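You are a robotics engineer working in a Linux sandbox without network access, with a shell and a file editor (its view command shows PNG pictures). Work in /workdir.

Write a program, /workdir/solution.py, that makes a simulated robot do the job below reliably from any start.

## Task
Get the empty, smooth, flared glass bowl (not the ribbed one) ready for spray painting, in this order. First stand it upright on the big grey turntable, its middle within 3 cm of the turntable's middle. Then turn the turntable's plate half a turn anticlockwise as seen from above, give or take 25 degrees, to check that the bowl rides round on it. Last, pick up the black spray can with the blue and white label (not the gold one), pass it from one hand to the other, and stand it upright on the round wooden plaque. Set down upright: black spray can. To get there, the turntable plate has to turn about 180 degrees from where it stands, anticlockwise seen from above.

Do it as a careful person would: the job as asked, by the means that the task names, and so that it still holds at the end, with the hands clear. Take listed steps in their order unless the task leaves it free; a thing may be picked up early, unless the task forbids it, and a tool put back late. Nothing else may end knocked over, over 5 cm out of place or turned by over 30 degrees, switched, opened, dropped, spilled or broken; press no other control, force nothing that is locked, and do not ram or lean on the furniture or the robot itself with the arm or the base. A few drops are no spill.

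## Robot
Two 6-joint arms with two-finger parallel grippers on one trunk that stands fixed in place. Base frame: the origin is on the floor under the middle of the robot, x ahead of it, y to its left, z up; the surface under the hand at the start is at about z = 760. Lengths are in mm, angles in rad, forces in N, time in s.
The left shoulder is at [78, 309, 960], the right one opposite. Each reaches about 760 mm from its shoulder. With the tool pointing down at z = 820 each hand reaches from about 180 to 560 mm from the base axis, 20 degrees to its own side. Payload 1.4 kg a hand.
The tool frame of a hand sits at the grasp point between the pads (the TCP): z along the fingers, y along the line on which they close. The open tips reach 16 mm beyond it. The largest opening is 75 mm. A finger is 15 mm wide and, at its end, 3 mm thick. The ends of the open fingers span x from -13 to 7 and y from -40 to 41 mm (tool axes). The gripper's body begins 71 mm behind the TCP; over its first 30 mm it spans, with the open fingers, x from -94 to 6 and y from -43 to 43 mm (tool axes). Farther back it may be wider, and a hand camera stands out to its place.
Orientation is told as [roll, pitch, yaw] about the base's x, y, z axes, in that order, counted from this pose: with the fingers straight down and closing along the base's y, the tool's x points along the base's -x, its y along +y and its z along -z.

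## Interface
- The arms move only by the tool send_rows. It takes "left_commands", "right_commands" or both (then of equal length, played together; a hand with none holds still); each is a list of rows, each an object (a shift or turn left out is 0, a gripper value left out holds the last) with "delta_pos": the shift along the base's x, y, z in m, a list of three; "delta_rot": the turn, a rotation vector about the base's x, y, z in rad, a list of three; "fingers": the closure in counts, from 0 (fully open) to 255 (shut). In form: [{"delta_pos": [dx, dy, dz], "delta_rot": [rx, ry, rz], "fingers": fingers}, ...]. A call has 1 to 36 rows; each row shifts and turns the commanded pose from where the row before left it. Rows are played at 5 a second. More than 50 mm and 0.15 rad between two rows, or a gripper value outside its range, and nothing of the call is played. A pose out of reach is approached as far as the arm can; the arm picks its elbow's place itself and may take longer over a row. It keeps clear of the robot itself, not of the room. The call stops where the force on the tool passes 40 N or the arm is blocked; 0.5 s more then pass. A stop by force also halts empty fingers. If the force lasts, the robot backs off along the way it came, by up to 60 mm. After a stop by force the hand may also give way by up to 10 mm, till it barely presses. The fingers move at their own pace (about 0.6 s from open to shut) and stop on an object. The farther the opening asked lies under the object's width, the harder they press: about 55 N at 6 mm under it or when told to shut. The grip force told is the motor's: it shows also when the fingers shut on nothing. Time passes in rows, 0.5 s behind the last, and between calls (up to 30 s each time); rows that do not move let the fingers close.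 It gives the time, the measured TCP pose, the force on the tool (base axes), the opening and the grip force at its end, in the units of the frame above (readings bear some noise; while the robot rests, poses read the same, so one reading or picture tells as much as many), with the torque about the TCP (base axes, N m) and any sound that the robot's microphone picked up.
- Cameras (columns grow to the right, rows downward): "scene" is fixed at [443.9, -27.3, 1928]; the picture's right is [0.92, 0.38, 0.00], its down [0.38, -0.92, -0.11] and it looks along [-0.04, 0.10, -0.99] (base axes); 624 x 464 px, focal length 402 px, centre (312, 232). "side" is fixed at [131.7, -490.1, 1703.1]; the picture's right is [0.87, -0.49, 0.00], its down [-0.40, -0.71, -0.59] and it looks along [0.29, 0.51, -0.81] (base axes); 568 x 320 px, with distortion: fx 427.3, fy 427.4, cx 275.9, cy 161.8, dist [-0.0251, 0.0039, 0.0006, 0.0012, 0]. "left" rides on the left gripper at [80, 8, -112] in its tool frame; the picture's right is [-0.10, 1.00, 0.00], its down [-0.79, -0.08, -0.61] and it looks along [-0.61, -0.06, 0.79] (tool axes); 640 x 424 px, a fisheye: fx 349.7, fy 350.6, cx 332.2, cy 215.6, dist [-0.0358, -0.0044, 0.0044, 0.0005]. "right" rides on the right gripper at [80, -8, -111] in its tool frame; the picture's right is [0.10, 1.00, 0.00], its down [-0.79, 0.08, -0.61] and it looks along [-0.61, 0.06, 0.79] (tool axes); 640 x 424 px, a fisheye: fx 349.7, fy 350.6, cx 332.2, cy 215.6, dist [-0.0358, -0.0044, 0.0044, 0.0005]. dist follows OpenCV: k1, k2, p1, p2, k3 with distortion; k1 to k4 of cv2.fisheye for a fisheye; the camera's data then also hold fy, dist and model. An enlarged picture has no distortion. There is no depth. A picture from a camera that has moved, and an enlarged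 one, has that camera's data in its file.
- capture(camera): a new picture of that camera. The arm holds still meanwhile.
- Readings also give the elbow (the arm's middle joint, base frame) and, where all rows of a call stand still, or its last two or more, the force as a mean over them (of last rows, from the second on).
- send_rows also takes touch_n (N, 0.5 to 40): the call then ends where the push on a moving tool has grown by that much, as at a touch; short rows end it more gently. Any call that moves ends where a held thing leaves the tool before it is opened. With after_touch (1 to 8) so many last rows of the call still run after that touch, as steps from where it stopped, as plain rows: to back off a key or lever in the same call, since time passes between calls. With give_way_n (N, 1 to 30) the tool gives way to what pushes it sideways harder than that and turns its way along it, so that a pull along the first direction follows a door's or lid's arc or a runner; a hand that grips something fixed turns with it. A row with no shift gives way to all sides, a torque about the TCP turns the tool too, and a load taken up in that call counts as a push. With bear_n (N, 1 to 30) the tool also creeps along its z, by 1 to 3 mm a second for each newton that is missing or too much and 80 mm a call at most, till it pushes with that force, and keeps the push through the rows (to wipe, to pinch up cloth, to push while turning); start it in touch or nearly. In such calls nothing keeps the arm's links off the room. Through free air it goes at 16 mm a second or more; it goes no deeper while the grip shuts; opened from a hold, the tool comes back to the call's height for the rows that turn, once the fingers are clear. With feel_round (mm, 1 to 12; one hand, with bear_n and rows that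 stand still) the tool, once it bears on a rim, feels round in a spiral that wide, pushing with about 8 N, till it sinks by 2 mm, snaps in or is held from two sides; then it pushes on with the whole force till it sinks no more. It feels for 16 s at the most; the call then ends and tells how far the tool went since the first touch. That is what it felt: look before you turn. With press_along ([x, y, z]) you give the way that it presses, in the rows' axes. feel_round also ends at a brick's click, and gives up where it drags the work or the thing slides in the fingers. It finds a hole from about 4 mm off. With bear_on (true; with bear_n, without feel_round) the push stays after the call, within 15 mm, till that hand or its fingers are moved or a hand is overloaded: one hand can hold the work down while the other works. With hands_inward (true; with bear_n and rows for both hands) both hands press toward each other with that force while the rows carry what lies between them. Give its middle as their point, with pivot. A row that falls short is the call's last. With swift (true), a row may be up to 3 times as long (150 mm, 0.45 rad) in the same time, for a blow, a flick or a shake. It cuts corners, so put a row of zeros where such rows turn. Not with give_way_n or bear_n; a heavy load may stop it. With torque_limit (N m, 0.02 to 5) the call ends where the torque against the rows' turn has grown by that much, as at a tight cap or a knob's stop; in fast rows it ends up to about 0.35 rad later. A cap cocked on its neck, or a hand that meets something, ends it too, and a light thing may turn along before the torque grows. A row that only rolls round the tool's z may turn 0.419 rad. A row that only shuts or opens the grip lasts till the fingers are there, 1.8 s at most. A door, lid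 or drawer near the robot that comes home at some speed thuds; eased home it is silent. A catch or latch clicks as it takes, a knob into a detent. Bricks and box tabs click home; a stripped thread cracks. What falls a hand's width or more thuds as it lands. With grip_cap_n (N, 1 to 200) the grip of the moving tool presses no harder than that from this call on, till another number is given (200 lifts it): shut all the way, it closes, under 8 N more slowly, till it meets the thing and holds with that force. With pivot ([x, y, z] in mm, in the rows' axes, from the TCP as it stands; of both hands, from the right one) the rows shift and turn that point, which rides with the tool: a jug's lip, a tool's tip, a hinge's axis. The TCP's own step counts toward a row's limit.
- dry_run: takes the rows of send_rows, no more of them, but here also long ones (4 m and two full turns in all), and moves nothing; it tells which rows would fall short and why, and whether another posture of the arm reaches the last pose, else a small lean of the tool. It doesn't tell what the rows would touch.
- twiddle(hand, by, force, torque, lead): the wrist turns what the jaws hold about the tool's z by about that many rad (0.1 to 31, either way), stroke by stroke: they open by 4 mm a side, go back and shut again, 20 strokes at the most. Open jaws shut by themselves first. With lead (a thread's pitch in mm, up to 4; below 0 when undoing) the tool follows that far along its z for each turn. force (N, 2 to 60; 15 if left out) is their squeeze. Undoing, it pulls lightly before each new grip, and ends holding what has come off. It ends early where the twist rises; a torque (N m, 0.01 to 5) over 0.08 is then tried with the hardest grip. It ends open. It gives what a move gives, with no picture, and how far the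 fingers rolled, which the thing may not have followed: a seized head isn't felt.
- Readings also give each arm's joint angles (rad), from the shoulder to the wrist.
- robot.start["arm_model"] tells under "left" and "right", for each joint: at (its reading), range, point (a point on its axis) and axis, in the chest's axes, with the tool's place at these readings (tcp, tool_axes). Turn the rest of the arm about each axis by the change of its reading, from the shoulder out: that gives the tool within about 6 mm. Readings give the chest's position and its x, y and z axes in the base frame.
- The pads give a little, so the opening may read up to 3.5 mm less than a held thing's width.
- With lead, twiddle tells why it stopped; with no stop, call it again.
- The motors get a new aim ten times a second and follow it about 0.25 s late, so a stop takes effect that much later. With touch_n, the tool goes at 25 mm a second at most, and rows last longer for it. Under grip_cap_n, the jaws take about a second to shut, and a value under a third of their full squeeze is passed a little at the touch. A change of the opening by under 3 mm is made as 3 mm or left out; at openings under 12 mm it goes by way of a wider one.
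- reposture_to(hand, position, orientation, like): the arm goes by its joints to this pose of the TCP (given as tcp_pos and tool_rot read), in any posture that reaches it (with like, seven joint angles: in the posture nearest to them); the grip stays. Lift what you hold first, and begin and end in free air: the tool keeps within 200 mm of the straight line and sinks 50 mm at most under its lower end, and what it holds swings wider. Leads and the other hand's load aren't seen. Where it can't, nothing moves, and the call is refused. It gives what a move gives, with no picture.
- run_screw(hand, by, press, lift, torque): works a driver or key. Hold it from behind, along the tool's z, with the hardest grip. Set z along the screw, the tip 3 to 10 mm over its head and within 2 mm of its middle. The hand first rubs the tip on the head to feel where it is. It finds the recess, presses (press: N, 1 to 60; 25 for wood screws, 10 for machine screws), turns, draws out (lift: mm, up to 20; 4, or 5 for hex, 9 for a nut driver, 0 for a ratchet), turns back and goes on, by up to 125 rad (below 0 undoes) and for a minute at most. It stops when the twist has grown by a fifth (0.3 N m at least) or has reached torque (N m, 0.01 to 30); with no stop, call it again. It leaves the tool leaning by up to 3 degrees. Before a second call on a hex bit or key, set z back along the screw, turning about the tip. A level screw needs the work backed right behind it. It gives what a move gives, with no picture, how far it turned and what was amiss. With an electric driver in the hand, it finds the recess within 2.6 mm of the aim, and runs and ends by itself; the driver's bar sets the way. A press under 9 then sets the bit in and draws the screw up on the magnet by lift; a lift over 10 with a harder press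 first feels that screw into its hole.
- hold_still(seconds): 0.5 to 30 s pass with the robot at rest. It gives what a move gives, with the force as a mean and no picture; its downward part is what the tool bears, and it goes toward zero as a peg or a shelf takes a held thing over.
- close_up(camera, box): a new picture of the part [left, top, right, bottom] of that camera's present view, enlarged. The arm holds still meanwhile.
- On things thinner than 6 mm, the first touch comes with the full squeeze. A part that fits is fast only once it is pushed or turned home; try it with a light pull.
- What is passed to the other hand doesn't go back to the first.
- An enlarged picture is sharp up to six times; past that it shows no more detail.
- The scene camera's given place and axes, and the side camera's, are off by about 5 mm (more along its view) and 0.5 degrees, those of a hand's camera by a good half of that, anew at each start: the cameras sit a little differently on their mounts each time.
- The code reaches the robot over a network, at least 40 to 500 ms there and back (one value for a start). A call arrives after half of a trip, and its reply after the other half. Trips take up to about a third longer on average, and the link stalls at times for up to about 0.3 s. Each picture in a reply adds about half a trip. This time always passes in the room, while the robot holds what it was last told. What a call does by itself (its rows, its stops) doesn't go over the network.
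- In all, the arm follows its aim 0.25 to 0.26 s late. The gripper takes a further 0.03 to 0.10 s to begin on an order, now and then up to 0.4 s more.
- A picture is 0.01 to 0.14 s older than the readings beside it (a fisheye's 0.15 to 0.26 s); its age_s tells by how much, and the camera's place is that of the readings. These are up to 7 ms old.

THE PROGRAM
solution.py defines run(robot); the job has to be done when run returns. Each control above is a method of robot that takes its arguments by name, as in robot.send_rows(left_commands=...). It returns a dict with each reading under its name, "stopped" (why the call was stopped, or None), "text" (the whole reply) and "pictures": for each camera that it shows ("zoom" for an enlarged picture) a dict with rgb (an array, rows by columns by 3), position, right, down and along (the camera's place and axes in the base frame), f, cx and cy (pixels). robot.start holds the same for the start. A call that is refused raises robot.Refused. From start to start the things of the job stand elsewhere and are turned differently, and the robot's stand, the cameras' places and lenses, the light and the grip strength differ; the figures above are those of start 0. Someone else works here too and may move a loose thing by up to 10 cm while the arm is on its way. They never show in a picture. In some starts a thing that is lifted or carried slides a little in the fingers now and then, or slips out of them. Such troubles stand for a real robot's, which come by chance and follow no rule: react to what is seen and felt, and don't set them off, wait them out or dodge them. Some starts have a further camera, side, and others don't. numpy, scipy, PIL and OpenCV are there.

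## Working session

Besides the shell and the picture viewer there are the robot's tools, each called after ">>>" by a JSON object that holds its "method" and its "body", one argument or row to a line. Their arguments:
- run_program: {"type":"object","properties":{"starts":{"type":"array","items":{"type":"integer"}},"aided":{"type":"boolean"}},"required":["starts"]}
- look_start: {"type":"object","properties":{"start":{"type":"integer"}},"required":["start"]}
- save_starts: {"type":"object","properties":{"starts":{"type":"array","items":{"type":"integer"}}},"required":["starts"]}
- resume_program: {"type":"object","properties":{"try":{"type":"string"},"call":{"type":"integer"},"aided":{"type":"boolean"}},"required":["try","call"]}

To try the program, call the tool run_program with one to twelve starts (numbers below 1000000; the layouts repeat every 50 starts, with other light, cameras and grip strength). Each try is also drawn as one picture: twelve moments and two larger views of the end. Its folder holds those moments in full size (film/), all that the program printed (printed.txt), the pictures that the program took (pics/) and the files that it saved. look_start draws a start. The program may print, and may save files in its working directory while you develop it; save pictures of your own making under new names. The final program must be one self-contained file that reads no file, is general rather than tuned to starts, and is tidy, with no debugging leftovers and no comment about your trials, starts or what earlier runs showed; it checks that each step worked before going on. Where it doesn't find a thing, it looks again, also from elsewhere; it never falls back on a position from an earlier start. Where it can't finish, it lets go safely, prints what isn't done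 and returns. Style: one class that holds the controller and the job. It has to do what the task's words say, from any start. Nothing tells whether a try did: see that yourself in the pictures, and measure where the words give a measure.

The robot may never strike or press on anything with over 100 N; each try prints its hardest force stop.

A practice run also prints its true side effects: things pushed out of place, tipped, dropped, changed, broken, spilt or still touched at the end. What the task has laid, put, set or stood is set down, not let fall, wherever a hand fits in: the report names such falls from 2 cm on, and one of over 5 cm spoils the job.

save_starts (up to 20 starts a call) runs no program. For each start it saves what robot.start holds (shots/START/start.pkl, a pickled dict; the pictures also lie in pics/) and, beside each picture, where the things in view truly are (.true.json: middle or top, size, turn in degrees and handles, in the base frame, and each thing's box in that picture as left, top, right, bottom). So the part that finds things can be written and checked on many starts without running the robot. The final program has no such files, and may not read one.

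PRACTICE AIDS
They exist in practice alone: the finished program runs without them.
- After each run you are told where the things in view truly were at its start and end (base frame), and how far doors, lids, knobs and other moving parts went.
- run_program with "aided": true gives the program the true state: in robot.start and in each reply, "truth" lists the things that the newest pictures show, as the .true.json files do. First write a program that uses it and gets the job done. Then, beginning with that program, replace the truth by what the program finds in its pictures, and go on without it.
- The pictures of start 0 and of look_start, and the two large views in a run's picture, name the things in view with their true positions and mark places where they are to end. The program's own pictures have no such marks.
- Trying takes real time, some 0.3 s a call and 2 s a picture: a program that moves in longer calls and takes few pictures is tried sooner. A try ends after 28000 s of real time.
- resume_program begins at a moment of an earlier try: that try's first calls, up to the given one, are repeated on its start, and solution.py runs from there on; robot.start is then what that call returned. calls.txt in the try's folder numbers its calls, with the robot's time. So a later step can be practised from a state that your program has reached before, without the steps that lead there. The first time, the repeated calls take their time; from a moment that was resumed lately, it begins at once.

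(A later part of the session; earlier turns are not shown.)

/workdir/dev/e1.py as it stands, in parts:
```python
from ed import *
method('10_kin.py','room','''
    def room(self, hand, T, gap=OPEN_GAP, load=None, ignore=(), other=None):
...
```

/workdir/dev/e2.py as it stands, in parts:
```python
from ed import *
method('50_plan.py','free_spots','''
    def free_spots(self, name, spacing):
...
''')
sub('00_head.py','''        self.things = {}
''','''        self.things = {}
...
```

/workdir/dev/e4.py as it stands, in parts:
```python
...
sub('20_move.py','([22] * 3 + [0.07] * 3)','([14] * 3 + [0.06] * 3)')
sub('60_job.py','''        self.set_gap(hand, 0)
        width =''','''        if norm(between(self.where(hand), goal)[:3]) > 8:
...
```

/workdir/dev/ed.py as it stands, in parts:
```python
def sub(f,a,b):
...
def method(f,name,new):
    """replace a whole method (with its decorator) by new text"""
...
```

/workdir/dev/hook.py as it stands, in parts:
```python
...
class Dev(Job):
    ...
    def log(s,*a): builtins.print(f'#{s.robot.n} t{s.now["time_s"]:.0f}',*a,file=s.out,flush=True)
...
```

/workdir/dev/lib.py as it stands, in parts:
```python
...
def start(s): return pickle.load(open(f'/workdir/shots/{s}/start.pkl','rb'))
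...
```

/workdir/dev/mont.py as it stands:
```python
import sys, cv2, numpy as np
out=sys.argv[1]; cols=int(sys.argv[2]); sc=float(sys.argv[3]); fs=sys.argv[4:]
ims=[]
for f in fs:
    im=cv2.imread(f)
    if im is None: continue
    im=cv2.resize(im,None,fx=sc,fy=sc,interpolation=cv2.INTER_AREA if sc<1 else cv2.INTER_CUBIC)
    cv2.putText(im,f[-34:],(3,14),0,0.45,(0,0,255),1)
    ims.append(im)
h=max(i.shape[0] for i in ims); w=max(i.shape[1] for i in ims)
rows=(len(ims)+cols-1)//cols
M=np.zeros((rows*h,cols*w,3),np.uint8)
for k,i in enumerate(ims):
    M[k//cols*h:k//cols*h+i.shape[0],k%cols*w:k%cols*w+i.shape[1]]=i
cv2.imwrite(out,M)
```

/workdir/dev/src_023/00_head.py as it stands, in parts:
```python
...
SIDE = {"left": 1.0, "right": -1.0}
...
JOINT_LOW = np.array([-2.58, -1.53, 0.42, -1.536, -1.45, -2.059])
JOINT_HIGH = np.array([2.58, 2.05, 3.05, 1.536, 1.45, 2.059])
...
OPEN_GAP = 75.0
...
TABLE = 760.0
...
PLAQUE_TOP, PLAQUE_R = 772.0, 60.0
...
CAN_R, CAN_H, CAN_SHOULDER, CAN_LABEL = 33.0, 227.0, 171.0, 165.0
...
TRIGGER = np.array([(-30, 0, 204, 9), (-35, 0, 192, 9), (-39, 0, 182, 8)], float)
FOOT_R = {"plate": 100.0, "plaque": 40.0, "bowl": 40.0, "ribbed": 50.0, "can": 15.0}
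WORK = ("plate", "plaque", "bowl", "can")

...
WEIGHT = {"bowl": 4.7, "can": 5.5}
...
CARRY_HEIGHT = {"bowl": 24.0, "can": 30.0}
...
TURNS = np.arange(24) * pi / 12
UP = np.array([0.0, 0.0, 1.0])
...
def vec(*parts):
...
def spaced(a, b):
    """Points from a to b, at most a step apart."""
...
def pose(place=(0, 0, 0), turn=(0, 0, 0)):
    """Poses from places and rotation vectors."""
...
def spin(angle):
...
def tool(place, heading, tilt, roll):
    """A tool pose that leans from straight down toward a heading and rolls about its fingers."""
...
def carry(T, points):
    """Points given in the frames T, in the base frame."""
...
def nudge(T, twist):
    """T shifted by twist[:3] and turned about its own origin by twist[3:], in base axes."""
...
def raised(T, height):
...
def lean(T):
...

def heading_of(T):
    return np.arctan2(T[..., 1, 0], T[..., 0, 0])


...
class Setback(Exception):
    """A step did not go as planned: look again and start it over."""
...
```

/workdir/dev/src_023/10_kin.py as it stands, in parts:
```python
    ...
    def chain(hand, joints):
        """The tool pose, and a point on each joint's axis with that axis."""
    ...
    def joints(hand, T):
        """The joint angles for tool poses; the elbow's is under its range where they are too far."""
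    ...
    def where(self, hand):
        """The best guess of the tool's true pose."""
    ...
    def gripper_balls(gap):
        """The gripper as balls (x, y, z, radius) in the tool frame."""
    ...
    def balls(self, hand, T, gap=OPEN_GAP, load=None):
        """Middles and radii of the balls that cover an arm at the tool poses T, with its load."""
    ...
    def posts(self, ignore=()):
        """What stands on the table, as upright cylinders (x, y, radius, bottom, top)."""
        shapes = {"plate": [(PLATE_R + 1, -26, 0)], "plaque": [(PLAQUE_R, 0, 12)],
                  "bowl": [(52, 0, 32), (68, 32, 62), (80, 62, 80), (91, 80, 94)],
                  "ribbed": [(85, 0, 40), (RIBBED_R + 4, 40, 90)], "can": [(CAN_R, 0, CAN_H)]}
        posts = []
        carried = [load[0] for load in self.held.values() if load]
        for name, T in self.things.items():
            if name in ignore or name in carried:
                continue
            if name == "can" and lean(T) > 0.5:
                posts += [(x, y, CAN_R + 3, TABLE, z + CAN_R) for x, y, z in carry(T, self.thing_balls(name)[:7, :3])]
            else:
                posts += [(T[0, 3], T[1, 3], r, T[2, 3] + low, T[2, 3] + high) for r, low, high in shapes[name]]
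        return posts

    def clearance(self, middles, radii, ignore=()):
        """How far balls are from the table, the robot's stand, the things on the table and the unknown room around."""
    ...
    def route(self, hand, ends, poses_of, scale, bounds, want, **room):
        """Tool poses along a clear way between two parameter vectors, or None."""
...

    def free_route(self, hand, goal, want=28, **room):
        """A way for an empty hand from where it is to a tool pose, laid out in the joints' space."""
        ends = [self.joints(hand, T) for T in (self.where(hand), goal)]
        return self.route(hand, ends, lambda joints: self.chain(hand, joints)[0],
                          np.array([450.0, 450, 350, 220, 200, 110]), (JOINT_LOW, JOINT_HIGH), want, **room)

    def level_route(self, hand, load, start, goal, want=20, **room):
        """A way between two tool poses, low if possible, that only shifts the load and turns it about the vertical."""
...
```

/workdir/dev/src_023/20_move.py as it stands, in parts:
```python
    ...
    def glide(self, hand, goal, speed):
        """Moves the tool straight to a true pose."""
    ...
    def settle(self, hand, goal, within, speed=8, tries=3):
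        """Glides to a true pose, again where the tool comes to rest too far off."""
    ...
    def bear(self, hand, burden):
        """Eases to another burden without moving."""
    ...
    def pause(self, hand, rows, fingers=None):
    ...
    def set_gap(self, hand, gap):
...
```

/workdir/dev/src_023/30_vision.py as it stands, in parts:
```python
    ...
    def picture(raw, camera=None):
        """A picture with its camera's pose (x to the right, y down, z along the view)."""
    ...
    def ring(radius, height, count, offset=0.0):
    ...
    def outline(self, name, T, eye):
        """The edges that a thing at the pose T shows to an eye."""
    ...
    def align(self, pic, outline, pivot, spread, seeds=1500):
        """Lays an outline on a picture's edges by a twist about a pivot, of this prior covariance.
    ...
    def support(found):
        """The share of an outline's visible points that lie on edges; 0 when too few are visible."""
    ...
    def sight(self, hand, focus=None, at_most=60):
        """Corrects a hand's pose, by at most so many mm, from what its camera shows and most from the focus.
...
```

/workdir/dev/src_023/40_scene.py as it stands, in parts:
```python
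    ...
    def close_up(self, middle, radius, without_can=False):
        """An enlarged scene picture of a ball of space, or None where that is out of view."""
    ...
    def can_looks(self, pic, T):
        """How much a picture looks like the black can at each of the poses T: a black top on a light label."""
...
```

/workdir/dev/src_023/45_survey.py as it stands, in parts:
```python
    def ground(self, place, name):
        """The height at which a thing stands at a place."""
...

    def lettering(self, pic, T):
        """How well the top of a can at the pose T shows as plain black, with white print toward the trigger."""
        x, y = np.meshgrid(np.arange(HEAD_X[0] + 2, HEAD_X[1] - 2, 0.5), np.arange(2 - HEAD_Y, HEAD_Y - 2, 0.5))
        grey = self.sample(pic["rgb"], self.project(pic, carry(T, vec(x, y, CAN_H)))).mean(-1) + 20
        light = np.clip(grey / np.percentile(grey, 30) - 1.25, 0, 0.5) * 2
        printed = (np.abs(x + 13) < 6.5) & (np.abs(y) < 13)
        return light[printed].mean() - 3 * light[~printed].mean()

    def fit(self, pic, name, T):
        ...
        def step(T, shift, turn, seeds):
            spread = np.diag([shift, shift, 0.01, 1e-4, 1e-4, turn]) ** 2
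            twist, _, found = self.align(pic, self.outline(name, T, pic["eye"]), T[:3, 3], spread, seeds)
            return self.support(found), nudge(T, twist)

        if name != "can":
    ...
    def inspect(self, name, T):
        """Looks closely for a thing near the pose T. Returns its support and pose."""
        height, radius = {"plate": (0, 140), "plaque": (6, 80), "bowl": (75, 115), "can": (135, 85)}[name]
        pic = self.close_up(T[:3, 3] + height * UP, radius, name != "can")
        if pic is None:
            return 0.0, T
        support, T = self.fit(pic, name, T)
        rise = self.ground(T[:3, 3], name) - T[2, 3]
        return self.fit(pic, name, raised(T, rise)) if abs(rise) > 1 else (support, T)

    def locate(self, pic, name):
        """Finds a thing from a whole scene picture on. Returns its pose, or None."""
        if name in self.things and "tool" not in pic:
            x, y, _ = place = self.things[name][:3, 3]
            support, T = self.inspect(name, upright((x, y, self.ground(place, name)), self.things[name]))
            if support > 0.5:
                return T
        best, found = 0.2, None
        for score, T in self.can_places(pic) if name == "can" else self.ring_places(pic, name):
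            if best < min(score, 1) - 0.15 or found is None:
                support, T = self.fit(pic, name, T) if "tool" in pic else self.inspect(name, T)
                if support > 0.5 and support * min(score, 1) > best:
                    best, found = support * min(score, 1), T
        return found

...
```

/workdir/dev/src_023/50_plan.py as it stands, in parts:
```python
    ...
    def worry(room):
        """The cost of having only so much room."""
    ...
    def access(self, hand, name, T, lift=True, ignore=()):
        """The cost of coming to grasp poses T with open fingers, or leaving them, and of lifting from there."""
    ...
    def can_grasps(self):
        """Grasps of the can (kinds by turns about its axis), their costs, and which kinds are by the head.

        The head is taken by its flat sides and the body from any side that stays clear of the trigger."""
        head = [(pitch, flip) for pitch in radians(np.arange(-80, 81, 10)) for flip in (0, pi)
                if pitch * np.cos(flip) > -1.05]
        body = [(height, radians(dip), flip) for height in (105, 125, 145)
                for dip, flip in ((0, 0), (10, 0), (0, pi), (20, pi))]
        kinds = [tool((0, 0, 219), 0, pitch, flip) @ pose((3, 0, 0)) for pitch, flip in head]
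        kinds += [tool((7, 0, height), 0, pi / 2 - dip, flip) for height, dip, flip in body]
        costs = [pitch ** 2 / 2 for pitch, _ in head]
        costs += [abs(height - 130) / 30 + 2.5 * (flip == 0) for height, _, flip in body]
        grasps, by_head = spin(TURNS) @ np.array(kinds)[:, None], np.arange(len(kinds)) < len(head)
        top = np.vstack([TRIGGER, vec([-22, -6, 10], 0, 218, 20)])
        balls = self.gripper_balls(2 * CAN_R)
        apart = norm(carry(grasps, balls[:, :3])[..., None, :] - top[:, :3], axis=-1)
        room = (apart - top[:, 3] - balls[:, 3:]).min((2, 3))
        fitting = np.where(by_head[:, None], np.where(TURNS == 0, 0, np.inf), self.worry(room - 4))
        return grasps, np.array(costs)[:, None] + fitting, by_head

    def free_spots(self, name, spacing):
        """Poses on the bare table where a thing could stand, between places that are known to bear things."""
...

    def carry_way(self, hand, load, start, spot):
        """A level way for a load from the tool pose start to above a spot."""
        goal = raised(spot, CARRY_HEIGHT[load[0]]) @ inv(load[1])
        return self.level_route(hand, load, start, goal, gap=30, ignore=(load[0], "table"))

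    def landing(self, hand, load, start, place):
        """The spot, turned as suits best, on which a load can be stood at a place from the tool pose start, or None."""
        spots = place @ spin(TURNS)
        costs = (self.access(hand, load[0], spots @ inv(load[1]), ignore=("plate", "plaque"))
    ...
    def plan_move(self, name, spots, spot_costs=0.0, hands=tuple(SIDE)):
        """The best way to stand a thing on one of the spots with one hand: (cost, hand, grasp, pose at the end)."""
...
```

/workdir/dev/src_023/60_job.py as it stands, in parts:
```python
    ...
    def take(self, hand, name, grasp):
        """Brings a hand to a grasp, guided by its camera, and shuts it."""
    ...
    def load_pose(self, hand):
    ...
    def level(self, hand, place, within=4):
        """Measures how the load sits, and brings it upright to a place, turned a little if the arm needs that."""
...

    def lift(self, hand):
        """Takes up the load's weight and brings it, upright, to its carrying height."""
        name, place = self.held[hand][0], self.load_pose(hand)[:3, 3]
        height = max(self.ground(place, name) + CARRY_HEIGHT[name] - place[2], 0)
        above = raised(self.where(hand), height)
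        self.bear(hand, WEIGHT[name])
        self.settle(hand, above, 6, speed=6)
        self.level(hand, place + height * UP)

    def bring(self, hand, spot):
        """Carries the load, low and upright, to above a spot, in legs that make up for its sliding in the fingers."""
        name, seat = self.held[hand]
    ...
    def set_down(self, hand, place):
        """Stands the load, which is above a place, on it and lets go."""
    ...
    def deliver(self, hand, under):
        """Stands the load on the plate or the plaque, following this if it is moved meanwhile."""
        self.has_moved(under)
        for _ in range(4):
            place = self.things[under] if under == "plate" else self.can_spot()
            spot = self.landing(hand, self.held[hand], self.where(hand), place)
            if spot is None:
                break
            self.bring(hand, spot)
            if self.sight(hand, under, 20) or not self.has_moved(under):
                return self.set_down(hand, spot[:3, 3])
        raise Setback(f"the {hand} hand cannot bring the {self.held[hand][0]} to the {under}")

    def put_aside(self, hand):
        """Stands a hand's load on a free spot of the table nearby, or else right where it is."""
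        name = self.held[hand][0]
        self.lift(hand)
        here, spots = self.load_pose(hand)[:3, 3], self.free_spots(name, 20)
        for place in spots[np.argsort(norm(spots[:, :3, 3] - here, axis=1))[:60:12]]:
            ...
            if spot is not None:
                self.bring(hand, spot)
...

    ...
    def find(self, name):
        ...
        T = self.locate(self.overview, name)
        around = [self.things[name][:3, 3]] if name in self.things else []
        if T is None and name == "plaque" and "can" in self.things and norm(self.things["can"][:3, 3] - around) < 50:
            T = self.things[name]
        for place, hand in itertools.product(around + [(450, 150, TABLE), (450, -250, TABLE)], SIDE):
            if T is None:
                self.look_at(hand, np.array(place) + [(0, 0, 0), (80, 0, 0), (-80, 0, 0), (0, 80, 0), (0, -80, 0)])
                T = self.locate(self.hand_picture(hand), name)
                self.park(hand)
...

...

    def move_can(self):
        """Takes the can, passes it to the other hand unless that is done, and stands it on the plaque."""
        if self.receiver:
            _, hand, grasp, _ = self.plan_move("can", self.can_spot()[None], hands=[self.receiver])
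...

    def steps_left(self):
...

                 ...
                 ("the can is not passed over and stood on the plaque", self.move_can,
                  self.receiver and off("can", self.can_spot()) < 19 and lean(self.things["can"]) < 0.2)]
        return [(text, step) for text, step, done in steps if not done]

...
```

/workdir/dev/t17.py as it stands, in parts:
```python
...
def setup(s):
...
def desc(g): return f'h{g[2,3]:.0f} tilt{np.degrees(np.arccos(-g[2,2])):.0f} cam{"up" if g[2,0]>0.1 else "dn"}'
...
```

View /workdir/tmp/m.png

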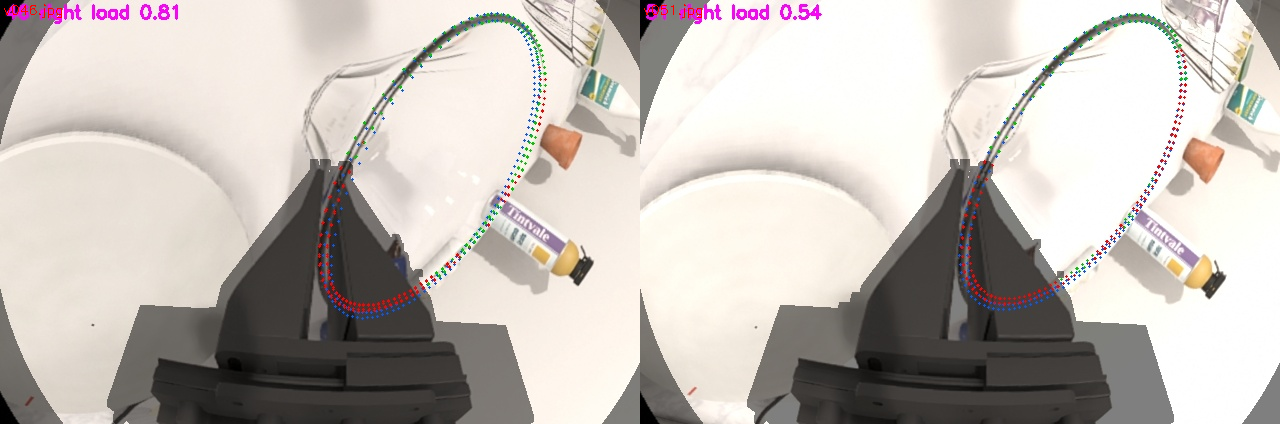

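```bash
cd /workdir/runs/023_start104 && python3 /workdir/dev/mont.py /workdir/tmp/m.png 2 1.5 pics/201_scene.png pics/208_scene.png; python3 - <<'E'
import pickle
D=pickle.load(open('dump.pkl','rb'))
for k,v in D[-1][-1].items(): print(k,v)
E
```

```text
flared bowl {'name': 'flared bowl', 'centre': [355.0, -551.0, 833.0], 'size': [180.0, 180.0, 94.0], 'yaw': 37.0, 'tilt': 0, 'foot_top_z': [786.0, 880.0]}
turntable {'name': 'turntable', 'top': [344.0, -547.0, 786.0], 'size': [220.0, 220.0], 'yaw': 45.0}
turntable plate {'name': 'turntable plate', 'centre': [344.0, -547.0, 782.0], 'moves': 'turns', 'axis': [0.0, 0.0, 1.0], 'pivot': [344.0, -547.0, 777.0], 'now': 179.8, 'shut_open': [0.0, 360.0]}
black spray paint can {'name': 'black spray paint can', 'centre': [358.0, -359.0, 793.0], 'size': [66.0, 66.0, 228.0], 'yaw': -82.0, 'tilt': 90, 'foot_top_z': [750.0, 835.0]}
round wooden plaque {'name': 'round wooden plaque', 'centre': [155.0, -220.0, 766.0], 'size': [120.0, 120.0, 12.0], 'yaw': 159.0, 'tilt': 0, 'foot_top_z': [760.0, 772.0]}
outlet switch {'name': 'outlet switch', 'centre': [185.0, -765.0, 798.0], 'moves': 'turns', 'axis': [0.71, -0.71, 0.0], 'pivot': [185.0, -765.0, 797.0], 'now': 14.0, 'shut_open': [-14.0, 14.0]}
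sanding block {'name': 'sanding block', 'centre': [42.0, -728.0, 775.0], 'size': [110.0, 62.0, 30.0], 'yaw': -60.0, 'tilt': 0, 'foot_top_z': [760.0, 790.0]}
glue gun plug {'name': 'glue gun plug', 'centre': [240.0, -820.0, 801.0], 'size': [34.0, 36.0, 42.0], 'yaw': -135.0, 'tilt': 0, 'foot_top_z': [780.0, 822.0]}
black can trigger {'name': 'black can trigger', 'centre': [268.0, -342.0, 782.0], 'moves': 'turns', 'axis': [0.05, -0.33, -0.94], 'pivot': [260.0, -352.0, 786.0], 'now': -0.0, 'shut_open': [0.0, 17.0]}
wire stand {'name': 'wire stand', 'centre': [612.0, -582.0, 775.0], 'moves': 'turns', 'axis': [-1.0, 0.0, 0.0], 'pivot': [612.0, -581.0, 810.0], 'now': -0.0, 'shut_open': [0.0, 60.0]}
sheet of paper {'name': 'sheet of paper', 'centre': [635.0, -551.0, 762.0], 'corners': [[708.0, -654.0, 777.0], [696.0, -439.0, 775.0], [558.0, -447.0, 760.0], [572.0, -663.0, 760.0]], 'top_z': 777.0, 'own_corners': [[696.0, -439.0, 775.0], [558.0, -447.0, 760.0], [572.0, -663.0, 760.0], [708.0, -654.0, 777.0]], 'lies_open': 1.0}
glue gun {'name': 'glue gun', 'centre': [612.0, -608.0, 790.0], 'size': [161.0, 31.0, 117.0], 'yaw': -90.0, 'tilt': 29, 'foot_top_z': [700.0, 881.0]}
glue gun trigger {'name': 'glue gun trigger', 'centre': [612.0, -611.0, 798.0], 'moves': 'turns', 'axis': [-1.0, 0.0, 0.0], 'pivot': [612.0, -596.0, 812.0], 'now': -0.0, 'shut_open': [0.0, 18.0]}
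loaded glue stick {'name': 'loaded glue stick', 'centre': [612.0, -634.0, 852.0], 'moves': 'slides', 'axis': [0.0, 0.88, -0.48], 'now': 30.0, 'shut_open': [0.0, 100.0]}
ribbed bowl {'name': 'ribbed bowl', 'centre': [735.0, -167.0, 804.0], 'size': [216.0, 216.0, 88.0], 'yaw': -135.0, 'tilt': 0, 'foot_top_z': [760.0, 848.0]}
bag of wooden balls {'name': 'bag of wooden balls', 'centre': [756.0, -158.0, 776.0], 'corners': [[820.0, -179.0, 802.0], [800.0, -108.0, 805.0], [679.0, -141.0, 774.0], [699.0, -211.0, 770.0]], 'top_z': 806.0, 'own_corners': [[679.0, -141.0, 774.0], [699.0, -211.0, 770.0], [820.0, -179.0, 802.0], [800.0, -108.0, 805.0]], 'lies_open': 0.86}
glue gun cord {'name': 'glue gun cord', 'centre': [478.0, -799.0, 771.0], 'corners': [[582.0, -898.0, 763.0], [612.0, -699.0, 786.0], [318.0, -742.0, 775.0], [262.0, -799.0, 810.0]], 'top_z': 810.0}
art brush {'name': 'art brush', 'centre': [21.0, -799.0, 764.0], 'size': [225.0, 9.0, 10.0], 'yaw': -47.0, 'tilt': 0, 'foot_top_z': [760.0, 769.0]}
large wooden ball {'name': 'large wooden ball', 'centre': [828.0, -636.0, 776.0], 'size': [25.0, 25.0, 25.0], 'yaw': 91.0, 'tilt': 98, 'foot_top_z': [758.0, 795.0]}
ball tray {'name': 'ball tray', 'centre': [827.0, -658.0, 772.0], 'size': [150.0, 75.0, 24.0], 'yaw': -139.0, 'tilt': 0, 'foot_top_z': [760.0, 784.0]}
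```

View /workdir/tmp/m.png

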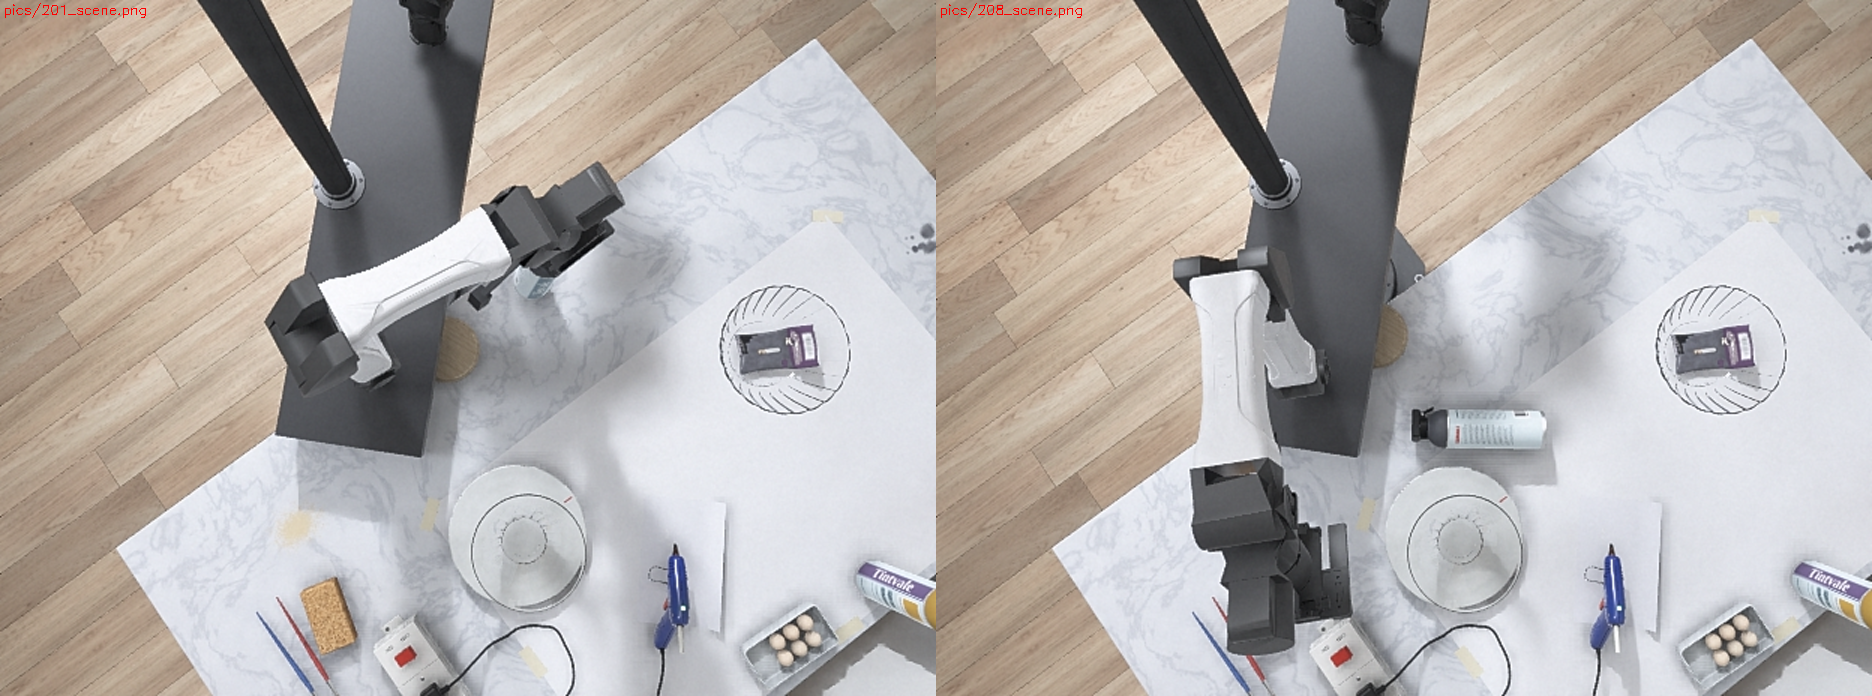

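```bash
cd /workdir/dev && python3 - <<'E'
from ed import *
sub('00_head.py','WORK = ("plate", "plaque", "bowl", "can")','WORK = ("plate", "can", "plaque", "bowl")')
sub('00_head.py','''def heading_of(T):''','''def lies(T):
    return lean(T) > 0.5


def heading_of(T):''')
sub('10_kin.py','if name == "can" and lean(T) > 0.5:','if name == "can" and lies(T):')
method('10_kin.py','free_route','''
    def free_route(self, hand, goal, want=28, start=None, **room):
        """A way to a tool pose from a start, or from where the hand is, laid out in the joints' space."""
        ends = [self.joints(hand, T) for T in (self.where(hand) if start is None else start, goal)]
        return self.route(hand, ends, lambda joints: self.chain(hand, joints)[0],
                          np.array([450.0, 450, 350, 220, 200, 110]), (JOINT_LOW, JOINT_HIGH), want, **room)
''')
method('50_plan.py','carry_way','''
    def carry_way(self, hand, load, start, spot):
        """A way for a load from the tool pose start to above a spot: a level one, unless the load has to be righted."""
        goal = raised(spot, CARRY_HEIGHT[load[0]]) @ inv(load[1])
        if lies(start @ load[1]):
            return self.free_route(hand, goal, 20, start, gap=2 * CAN_R, load=load, ignore=(load[0],))
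        return self.level_route(hand, load, start, goal, gap=30, ignore=(load[0], "table"))
''')
E
grep -n "def can_places" -A4 src/*.py; grep -n "def fit" src/*.py; cat t17.py
```

```text
src/40_scene.py:100:    def can_places(self, pic):
src/40_scene.py-101-        """The likeliest places of the upright can in a whole scene picture, the best first."""
src/40_scene.py-102-        grid = pose(vec(*np.meshgrid(np.arange(180, 950, 6.0), np.arange(-650, 650, 6.0)), TABLE))
src/40_scene.py-103-        return [(value, grid[i, j]) for value, i, j in self.peaks(self.can_looks(pic, grid), 13, 6)]
src/30_vision.py:158:    def fit_mount(self, hand, raw):
src/45_survey.py:19:    def fit(self, pic, name, T):
import sys,glob,pickle,numpy as np,time
exec(''.join(open(f).read() for f in sorted(glob.glob('/workdir/dev/src/[0-5]*.py'))))
import lib
np.set_printoptions(precision=0,suppress=True,linewidth=200)
class R: pass
def setup(s):
    r=R(); r.start=dict(lib.start(s)); T=lib.truth(s)
    for h in SIDE:
        P=Job.chain(h,[1.25*SIDE[h],-0.35,1.65,1.25,0,0])[0]
        r.start[h+'_tcp_pos']=P[:3,3]; r.start[h+'_tool_rot']=Rotation.from_matrix((P@FINGERS_DOWN)[:3,:3]).as_euler('xyz')
    j=Job(r); tt=np.array(T['turntable']['top']); a=radians(T['turntable']['yaw']+90)
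    at=lambda n:pose([*T[n]['centre'][:2],760])
    j.things={'plate':pose(tt),'plaque':at('round wooden plaque'),'bowl':at('flared bowl'),'can':at('black spray paint can')@spin(radians(T['black spray paint can']['yaw'])),'ribbed':pose(tt+spin(a)[:3,:3]@[10,544,-26])}
    return j
def desc(g): return f'h{g[2,3]:.0f} tilt{np.degrees(np.arccos(-g[2,2])):.0f} cam{"up" if g[2,0]>0.1 else "dn"}'
if __name__=='__main__':
  for s in map(int,sys.argv[1:]) if len(sys.argv)>1 else range(40):
    j=setup(s); t0=time.time(); out=f'{s:2d} '
    c,h,g,e=j.plan_move('bowl',j.things['plate'][None]); out+=f'bowl {c:.1f} {h} {time.time()-t0:.1f}s'
    j.things['bowl']=j.things['plate'].copy(); t0=time.time()
    try:
        h,W=j.plan_stroke(pi); out+=f' | turn {h} n{len(W)} tilt{np.degrees(np.arccos(-W[0,2,2])):.0f} {time.time()-t0:.1f}s'
    except Setback as e: out+=' | '+str(e)
    t0=time.time()
    try:
        h,a,m,b=j.plan_pass(); out+=f' | can {h} {desc(a)} -> {desc(b)} at {m[:2,3]} {time.time()-t0:.1f}s'
    except Setback as e: out+=' | '+str(e)
    print(out,flush=True)
```

```bash
cd /workdir/dev && python3 - <<'E'
from ed import *
method('40_scene.py','can_places','''
    def can_places(self, pic, lying):
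        """The likeliest poses of the upright or the lying can in a whole scene picture, the best first."""
        grid = pose(vec(*np.meshgrid(np.arange(180, 950, 6.0), np.arange(-650, 650, 6.0)), TABLE))
        postures = spin(TURNS) @ pose((-CAN_SHOULDER, 0, CAN_R), (0, pi / 2, 0)) if lying else [np.eye(4)]
        scores = np.array([self.can_looks(pic, grid @ posture) for posture in postures])
        peaks = self.peaks(scores.max(0), 13, 6)
        return [(value, grid[i, j] @ postures[scores[:, i, j].argmax()]) for value, i, j in peaks]
''')
sub('45_survey.py','''            twist, _, found = self.align(pic, self.outline(name, T, pic["eye"]), T[:3, 3], spread, seeds)
            return self.support(found), nudge(T, twist)
''','''            pivot = carry(T, [CAN_SHOULDER * UP])[0] if lies(T) else T[:3, 3]
            twist, _, found = self.align(pic, self.outline(name, T, pic["eye"]), pivot, spread, seeds)
            return self.support(found), pose(pivot + twist[:3], twist[3:]) @ pose(-pivot) @ T
''')
sub('45_survey.py','''        pic = self.close_up(T[:3, 3] + height * UP, radius, name != "can")''','''        pic = self.close_up(carry(T, [height * UP])[0], 165 if lies(T) else radius, name != "can")''')
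sub('45_survey.py','''        rise = self.ground(T[:3, 3], name) - T[2, 3]''','''        rise = -self.altitude(T, name)''')
sub('45_survey.py','''    def lettering(self''','''    def altitude(self, T, name):
        """How far a thing at the pose T, upright or lying, is above what would bear it."""
        return T[2, 3] - self.ground(T[:3, 3], name) - CAN_R * lies(T)

    def lettering(self''')
sub('45_survey.py','''    def locate(self, pic, name):
        """Finds a thing from a whole scene picture on. Returns its pose, or None."""
        if name in self.things and "tool" not in pic:''','''    def locate(self, pic, name, lying=False):
        """Finds a thing from a whole scene picture on. Returns its pose, or None."""
        if name in self.things and "tool" not in pic and not lying:''')
sub('45_survey.py','self.can_places(pic) if','self.can_places(pic, lying) if')
sub('60_job.py','''        around = [self.things[name][:3, 3]] if name in self.things else []
        if T is None and name == "plaque" and "can" in self.things and norm(self.things["can"][:3, 3] - around) < 50:
            T = self.things[name]
''','''        around = [self.things[name][:3, 3]] if name in self.things else []
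        if T is None and name == "can":
            T = self.locate(self.overview, name, lying=True)
        if T is None and name == "plaque" and around:
            covered = cdist(carry(self.things["can"], spaced(0 * UP, CAN_H * UP)), around).min() < PLAQUE_R
            T = self.things[name] if covered else None
''')
method('60_job.py','lift','''
    def lift(self, hand):
        """Takes up the load's weight and brings it to its carrying height, level unless it was lying."""
        name, T = self.held[hand][0], self.load_pose(hand)
        height = max(CARRY_HEIGHT[name] - self.altitude(T, name), 0)
        above = raised(self.where(hand), height)
        self.bear(hand, WEIGHT[name])
        self.settle(hand, above, 6, speed=6)
        if not lies(T):
            self.level(hand, T[:3, 3] + height * UP)
''')
sub('60_job.py','''    def put_aside(self, hand):''','''    def stand_on_table(self, hand, spot):
        """Carries the load to a free spot of the table and stands it there."""
        self.bring(hand, spot)
        self.sight(hand)
        self.set_down(hand, spot[:3, 3])

    def put_aside(self, hand):''')
sub('60_job.py','''                self.bring(hand, spot)
                return self.set_down(hand, spot[:3, 3])
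        self.set_down(hand, vec''','''                return self.stand_on_table(hand, spot)
        self.set_down(hand, vec''')
sub('60_job.py','''        else:
            self.bring(hand, spot)
            self.sight(hand)
            self.set_down(hand, spot[:3, 3])
''','''        else:
            self.stand_on_table(hand, spot)
''')
sub('60_job.py','''    def move_can(self):
        """Takes the can, passes it to the other hand unless that is done, and stands it on the plaque."""
''','''    def right_can(self):
        """Stands a can that has fallen over on the table again, if possible with the hand that it was passed to."""
        spots = self.free_spots("can", 45)
        away = norm(spots[:, :3, 3] - self.things["can"][:3, 3], axis=1)
        for hands in ([self.receiver], SIDE) if self.receiver else (SIDE,):
            _, hand, grasp, spot = self.plan_move("can", spots, away / 150, hands)
            if hand:
                self.take(hand, "can", grasp)
                self.lift(hand)
                return self.stand_on_table(hand, spot)
        raise Setback("neither hand can stand the can up")

    def move_can(self):
        """Takes the can, passes it to the other hand unless that is done, and stands it on the plaque."""
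        if lies(self.things["can"]):
            return self.right_can()
''')
sub('60_job.py','and lean(self.things["can"]) < 0.2)]','and not lies(self.things["can"]))]')
E
cat > t40.py <<'E'
# offline: can a lying can be stood up?
from t17 import *
rng=np.random.default_rng(1)
ok=n=0
for s in map(int,sys.argv[1:]) if len(sys.argv)>1 else range(40):
    j=setup(s); j.overview=j.picture(j.robot.start['pictures']['scene'])
    j.footing=np.vstack([carry(T,j.ring(FOOT_R[name],0,12)[:,:3])[:,:2] for name,T in j.things.items()])
    j.things['bowl']=j.things['plate'].copy(); home=j.things['can'][:3,3].copy()
    for k in range(2):
        for _ in range(200):
            p=home+rng.random()*(j.things['plaque'][:3,3]-home)+np.r_[rng.normal(size=2)*60,0]
            T=pose(p)@spin(rng.random()*2*pi)@pose((30,0,CAN_R),(0,pi/2,0))@spin(rng.random()*2*pi)
            if j.clearance(carry(T,vec(0,0,np.arange(20,220,20))),CAN_R,('table','can'))>0: break
        j.things['can']=T; t0=time.time()
        spots=j.free_spots('can',45); away=norm(spots[:,:3,3]-T[:3,3],axis=1)
        c,h,g,e=j.plan_move('can',spots,away/150); n+=1; ok+=h is not None
        print(s,carry(T,[113*UP])[0],len(spots),f'{c:.1f}',h,desc(g) if h else '',e[:2,3] if h else '',f'{time.time()-t0:.1f}s',flush=True)
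print(ok,n)
E
timeout 550 python3 t40.py $(seq 0 19)
```

```text
0 [429. 133. 793.] 58 7.1 left h125 tilt70 camup [397.  25.] 3.1s
0 [486. -11. 793.] 58 5.6 left h216 tilt80 camdn [ 426. -107.] 3.0s
1 [358.  90. 793.] 44 7.1 left h125 tilt70 camup [435.  -5.] 2.0s
1 [517. 153. 793.] 45 8.3 left h105 tilt70 camup [435.  40.] 2.3s
2 [447. 161. 793.] 21 14.8 left h145 tilt90 camdn [525. 175.] 1.2s
2 [356. 244. 793.] 22 7.5 left h125 tilt70 camup [435. 220.] 1.1s
3 [400.  45. 793.] 29 6.6 left h125 tilt70 camup [435.  -5.] 1.8s
3 [302.  90. 793.] 29 8.2 left h125 tilt70 camup [435.  -5.] 1.6s
4 [ 412. -177.  793.] 42 15.6 right h105 tilt80 camdn [ 390. -140.] 2.4s
4 [ 431. -202.  793.] 42 14.8 right h105 tilt80 camdn [ 390. -185.] 2.3s
5 [468.  55. 793.] 43 10.4 right h125 tilt70 camup [480.  -5.] 1.7s
5 [426. 100. 793.] 40 6.9 left h125 tilt70 camup [480.  -5.] 1.5s
6 [282. 202. 793.] 39 8.3 left h125 tilt70 camup [390. 130.] 1.5s
6 [350. 171. 793.] 39 7.1 left h125 tilt70 camup [390. 130.] 1.6s
7 [296. 244. 793.] 42 9.1 left h125 tilt70 camup [390. 130.] 2.7s
7 [298.  31. 793.] 41 8.5 left h105 tilt70 camup [345.  40.] 2.6s
8 [453. -25. 793.] 40 inf None   1.6s
8 [277. 208. 793.] 40 9.7 left h145 tilt70 camup [390.  40.] 1.9s
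9 [425. 115. 793.] 25 8.3 left h125 tilt70 camup [480.  85.] 1.1s
9 [420.  46. 793.] 25 inf None   0.8s
10 [347. 129. 793.] 25 7.9 left h125 tilt70 camup [435.  -5.] 1.3s
10 [272. 252. 793.] 25 8.1 left h125 tilt70 camup [435. 220.] 1.1s
11 [492.  60. 793.] 29 inf None   1.6s
11 [413.  86. 793.] 28 14.1 left h125 tilt90 camdn [480.  85.] 2.2s
12 [312. -10. 793.] 27 7.5 left h125 tilt70 camup [345. -95.] 1.9s
12 [ 447. -158.  793.] 28 15.0 right h125 tilt90 camdn [435. -50.] 1.8s
13 [606. 139. 793.] 19 inf None   0.5s
13 [564. 296. 793.] 19 8.3 left h125 tilt70 camup [480.  -5.] 1.0s
14 [379. 130. 793.] 46 6.7 left h125 tilt70 camup [390.  85.] 2.9s
14 [306. 182. 793.] 47 8.6 left h125 tilt70 camup [390. 130.] 2.8s
15 [487.  21. 793.] 39 inf None   1.8s
15 [392. 102. 793.] 38 7.1 left h125 tilt70 camup [435.  -5.] 2.2s
16 [570.  72. 793.] 48 inf None   1.6s
16 [520. 156. 793.] 48 8.0 left h125 tilt70 camup [480.  -5.] 1.9s
17 [409. 271. 793.] 33 6.1 left h125 tilt70 camup [435. 130.] 1.3s
17 [555. 185. 793.] 34 inf None   1.1s
18 [300. 206. 793.] 33 8.2 left h145 tilt70 camup [435. 130.] 1.4s
18 [356. 174. 793.] 34 7.2 left h125 tilt70 camup [435. 130.] 1.5s
19 [656.  30. 793.] 44 inf None   1.6s
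19 [393. 221. 793.] 45 9.1 left h125 tilt70 camup [480. 175.] 2.1s
32 40
```

```bash
cd /workdir/dev && cat > t41.py <<'E'
from t17 import *
j=setup(0)
top = np.vstack([TRIGGER, vec([-22, -6, 10], 0, 218, 20)]); balls=j.gripper_balls(2*CAN_R)
can=vec(0,0,np.arange(10,175,8),CAN_R)
for flip in (0,pi):
  for dip in (-20,0,10,20,30,40,50):
    out=[]
    for h in (85,105,125,145):
        g=spin(TURNS)@tool((7,0,h),0,pi/2-radians(dip),flip)
        P=carry(g,balls[:,:3])
        room=(norm(P[...,None,:]-top[:,:3],axis=-1)-top[:,3]-balls[:,3:]).min()
        body=(norm(P[0,28:,None,:]-can[:,:3],axis=-1)-CAN_R-balls[28:,3:]).min()
        out.append(f'h{h}: trig {room:5.1f} body {body:5.1f} low {(P[0,:,2]-balls[:,3]).min():4.0f}')
    print(f'flip {flip:.0f} dip {dip:3d}',' | '.join(out))
E
python3 t41.py
```

```text
flip 0 dip -20 h85: trig  42.5 body  20.0 low  -61 | h105: trig  32.9 body  20.1 low  -41 | h125: trig  19.6 body  20.0 low  -21 | h145: trig   1.6 body  20.1 low   -1
flip 0 dip   0 h85: trig  10.9 body  21.9 low  -25 | h105: trig   9.1 body  21.9 low   -5 | h125: trig   2.1 body  21.9 low   15 | h145: trig  -7.4 body  21.9 low   35
flip 0 dip  10 h85: trig  -7.3 body   7.5 low   -2 | h105: trig  -2.5 body  11.2 low   18 | h125: trig  -4.4 body  15.3 low   38 | h145: trig -12.4 body  18.3 low   58
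flip 0 dip  20 h85: trig -20.6 body  -5.7 low   22 | h105: trig -17.6 body   0.5 low   42 | h125: trig -15.5 body   7.7 low   62 | h145: trig -11.4 body  14.8 low   82
flip 0 dip  30 h85: trig -20.5 body -15.3 low   48 | h105: trig -31.8 body  -8.8 low   68 | h125: trig -22.3 body   0.8 low   88 | h145: trig -17.6 body  11.4 low  108
flip 0 dip  40 h85: trig -32.6 body -28.0 low   72 | h105: trig -33.6 body -15.3 low   92 | h125: trig -31.0 body  -4.8 low  112 | h145: trig -24.2 body   8.1 low  132
flip 0 dip  50 h85: trig -33.7 body -33.6 low   71 | h105: trig -45.6 body -23.3 low   91 | h125: trig -35.6 body  -8.5 low  111 | h145: trig -29.0 body   5.6 low  131
flip 3 dip -20 h85: trig  79.9 body  -1.3 low  -53 | h105: trig  59.9 body  -9.4 low  -33 | h125: trig  39.9 body -10.6 low  -13 | h145: trig  19.9 body -10.6 low    7
flip 3 dip   0 h85: trig  46.5 body  21.9 low  -17 | h105: trig  46.8 body  21.9 low    3 | h125: trig  42.6 body  21.9 low   23 | h145: trig  22.8 body  21.9 low   43
flip 3 dip  10 h85: trig  29.9 body  22.1 low   -1 | h105: trig  34.0 body  22.2 low   19 | h125: trig  35.3 body  22.1 low   39 | h145: trig  18.7 body  22.2 low   59
flip 3 dip  20 h85: trig  14.2 body  20.1 low   13 | h105: trig  14.7 body  20.1 low   33 | h125: trig  21.8 body  20.1 low   53 | h145: trig  11.8 body  20.1 low   73
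flip 3 dip  30 h85: trig  -9.1 body  15.8 low   28 | h105: trig  -1.3 body  15.8 low   48 | h125: trig  13.0 body  15.8 low   68 | h145: trig   2.9 body  16.1 low   88
flip 3 dip  40 h85: trig -26.9 body   9.5 low   45 | h105: trig  -8.2 body   9.5 low   65 | h125: trig   0.5 body   9.5 low   85 | h145: trig  -3.4 body  12.1 low  105
flip 3 dip  50 h85: trig -24.9 body   1.2 low   63 | h105: trig -13.6 body   1.4 low   83 | h125: trig -11.9 body   1.9 low  103 | h145: trig  -8.5 body   8.7 low  123
```

```bash
cd /workdir/dev && cat > t42.py <<'E'
from t17 import *
rng=np.random.default_rng(1)
kinds=[(h,d,f) for h,d,f in [(105,0,pi),(125,0,pi),(145,0,pi),(105,20,pi),(125,20,pi),(145,20,pi),(125,30,pi),(135,35,pi),(125,0,0),(145,0,0),(125,10,0),(145,10,0)]]
G=spin(TURNS)@np.array([tool((7,0,h),0,pi/2-radians(d),f) for h,d,f in kinds])[:,None]
tot=np.zeros(len(kinds)); anyok=0;n=0
for s in range(20):
    j=setup(s); j.overview=j.picture(j.robot.start['pictures']['scene'])
    j.footing=np.vstack([carry(T,j.ring(FOOT_R[name],0,12)[:,:3])[:,:2] for name,T in j.things.items()])
    j.things['bowl']=j.things['plate'].copy(); home=j.things['can'][:3,3].copy()
    for k in range(2):
        for _ in range(200):
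            p=home+rng.random()*(j.things['plaque'][:3,3]-home)+np.r_[rng.normal(size=2)*60,0]
            T=pose(p)@spin(rng.random()*2*pi)@pose((30,0,CAN_R),(0,pi/2,0))@spin(rng.random()*2*pi)
            if j.clearance(carry(T,vec(0,0,np.arange(20,220,20))),CAN_R,('table','can'))>0: break
        j.things['can']=T
        spots=j.free_spots('can',45); out=''; good=np.zeros(len(kinds),bool)
        for h in SIDE:
            take=j.access(h,'can',T@G).min(1); leave=j.access(h,'can',spots[:,None,None]@G,ignore=('plate','plaque')).min((0,2))
            out+=f' {h[0]} '+''.join('X' if a<np.inf and b<np.inf else 't' if a<np.inf else 'l' if b<np.inf else '.' for a,b in zip(take,leave)); good|=(take+leave<np.inf)
        tot+=good; anyok+=good.any(); n+=1
        print(s,carry(T,[113*UP])[0],f'dir {np.degrees(np.arctan2(T[1,2],T[0,2])):5.0f}',out,'' if good.any() else 'NONE')
print(tot,anyok,n)
E
python3 t42.py
```

```text
0 [429. 133. 793.] dir    73  l tttXXXXXXXXX r ...lllllllll 
0 [486. -11. 793.] dir    58  l tttXXXXXXXXX r ...lllllllll 
1 [358.  90. 793.] dir    94  l tttXXXXXllXX r ...lllllllll 
1 [517. 153. 793.] dir    53  l tttXXlllXXXX r ...lllllllll 
2 [447. 161. 793.] dir   -44  l ...lllllXXll r ...llll.llll 
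2 [356. 244. 793.] dir   152  l tttXXXXXllll r ...llll.llll 
3 [400.  45. 793.] dir    76  l tttXXXXXXXXX r ...lllllllll 
3 [302.  90. 793.] dir   135  l tttXXXXXllll r tttXXXllXXXl 
4 [ 412. -177.  793.] dir     2  l ...lllllllll r ...lllllXXXX 
4 [ 431. -202.  793.] dir    -1  l ...lllllllll r ...lllllXXXX 
5 [468.  55. 793.] dir   -85  l ...lllllllll r ...XXXXllllX 
5 [426. 100. 793.] dir   131  l tttXXXXXllll r ...lllllllll 
6 [282. 202. 793.] dir   102  l tttXXXXXXXXX r ...lllllllll 
6 [350. 171. 793.] dir    83  l tttXXXXXXXXX r ...lllllllll 
7 [296. 244. 793.] dir    72  l tttXXXXlXXXX r ...lllllllll 
7 [298.  31. 793.] dir  -142  l tttXXlllXXXl r tttXXlllllll 
8 [453. -25. 793.] dir    10  l ...lllllllll r ...lllllllll NONE
8 [277. 208. 793.] dir    80  l tttXXXXXXXXX r ...lllllllll 
9 [425. 115. 793.] dir    90  l tttXXXXXXXXX r ...lllllllll 
9 [420.  46. 793.] dir     8  l ...lllllXXXl r ...lllllllll 
10 [347. 129. 793.] dir    94  l tttXXXXXXXXX r ...lllllllll 
10 [272. 252. 793.] dir   122  l tttXXXXXllll r ...lllllllll 
11 [492.  60. 793.] dir    30  l t..lllllllll r ...lllllllll NONE
11 [413.  86. 793.] dir   -19  l ...lllllXXXl r tttlllllllll 
12 [312. -10. 793.] dir   100  l tttXXXXXllll r ...lllllXXXX 
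12 [ 447. -158.  793.] dir   -19  l ...lllllllll r ...lllllXlll 
13 [606. 139. 793.] dir    21  l ...lllllllll r ...lllllllll NONE
13 [564. 296. 793.] dir    98  l tttXXXXXXXXX r ...lllllllll 
14 [379. 130. 793.] dir    64  l tttXXXXXXXXX r ...lllllllll 
14 [306. 182. 793.] dir   108  l tttXXXXXlXXX r ...lllllllll 
15 [487.  21. 793.] dir   -19  l ...lllllllll r ...lllllllll NONE
15 [392. 102. 793.] dir    78  l tttXXXXXXXXX r ...lllllllll 
16 [570.  72. 793.] dir    -9  l ...lllllllll r ...lllllllll NONE
16 [520. 156. 793.] dir    76  l tttXXXXXXXXX r ...lllllllll 
17 [409. 271. 793.] dir    99  l tttXXXXXXXXX r ...lllllllll 
17 [555. 185. 793.] dir    60  l tttlllllllll r ...lllllllll NONE
18 [300. 206. 793.] dir   130  l tttXXXXXllll r tttlllllllll 
18 [356. 174. 793.] dir   131  l tttXXXXXllll r ...lllllllll 
19 [656.  30. 793.] dir   -25  l ...lllllllll r ...lllllllll NONE
19 [393. 221. 793.] dir   152  l tttXXXXXllll r ...lllllllll 
[ 0.  0.  0. 27. 27. 25. 25. 23. 24. 24. 24. 21.] 33 40
```

```bash
cd /workdir/dev && python3 - <<'E'
from ed import *
sub('50_plan.py','''        The head is taken by its flat sides and the body from any side that stays clear of the trigger."""''','''        The head of an upright can is taken by its flat sides, the body from any side that is clear of the trigger."""''')
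sub('50_plan.py','''        fitting = np.where(by_head[:, None], np.where(TURNS == 0, 0, np.inf), self.worry(room - 4))
''','''        by_flats = np.where((TURNS != 0) | lies(self.things["can"]), np.inf, 0)
        fitting = np.where(by_head[:, None], by_flats, self.worry(room - 4))
''')
E
cat > h_topple.py <<'E'
_Dev=Dev
class Dev(_Dev):
    toppled=False
    def steps_left(s):
        return [x for x in super().steps_left() if x[1]==s.move_can]
    def bring(s,hand,spot):
        super().bring(hand,spot)
        if s.toppled or inv(s.held[hand][1])[2,3]<190: return
        s.toppled=True; T=s.load_pose(hand); rng=np.random.default_rng(int(abs(s.now['time_s'])*100))
        best=None
        for a in rng.random(12)*2*pi:
            d=vec(np.cos(a),np.sin(a),0)
            tilted=nudge(T,np.r_[0,0,-12,np.cross(UP,d)*0.42]); goal=tilted@inv(s.held[hand][1])
            flat=vec(*T[:2,3],TABLE+CAN_R)+np.arange(40,270,20)[:,None]*d
            r=min(float(s.room(hand,goal,ignore=('can','table'))),s.clearance(flat,CAN_R,('table','can','plaque'))+10,8)
            if best is None or r>best[0]: best=(r,goal,a)
        s.log('TOPPLE',best[0],np.degrees(best[2]))
        s.glide(hand,best[1],8); s.set_gap(hand,OPEN_GAP); s.pause(hand,5)
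E
python3 build.py hook.py h_topple.py
```

```text
1608 lines
```

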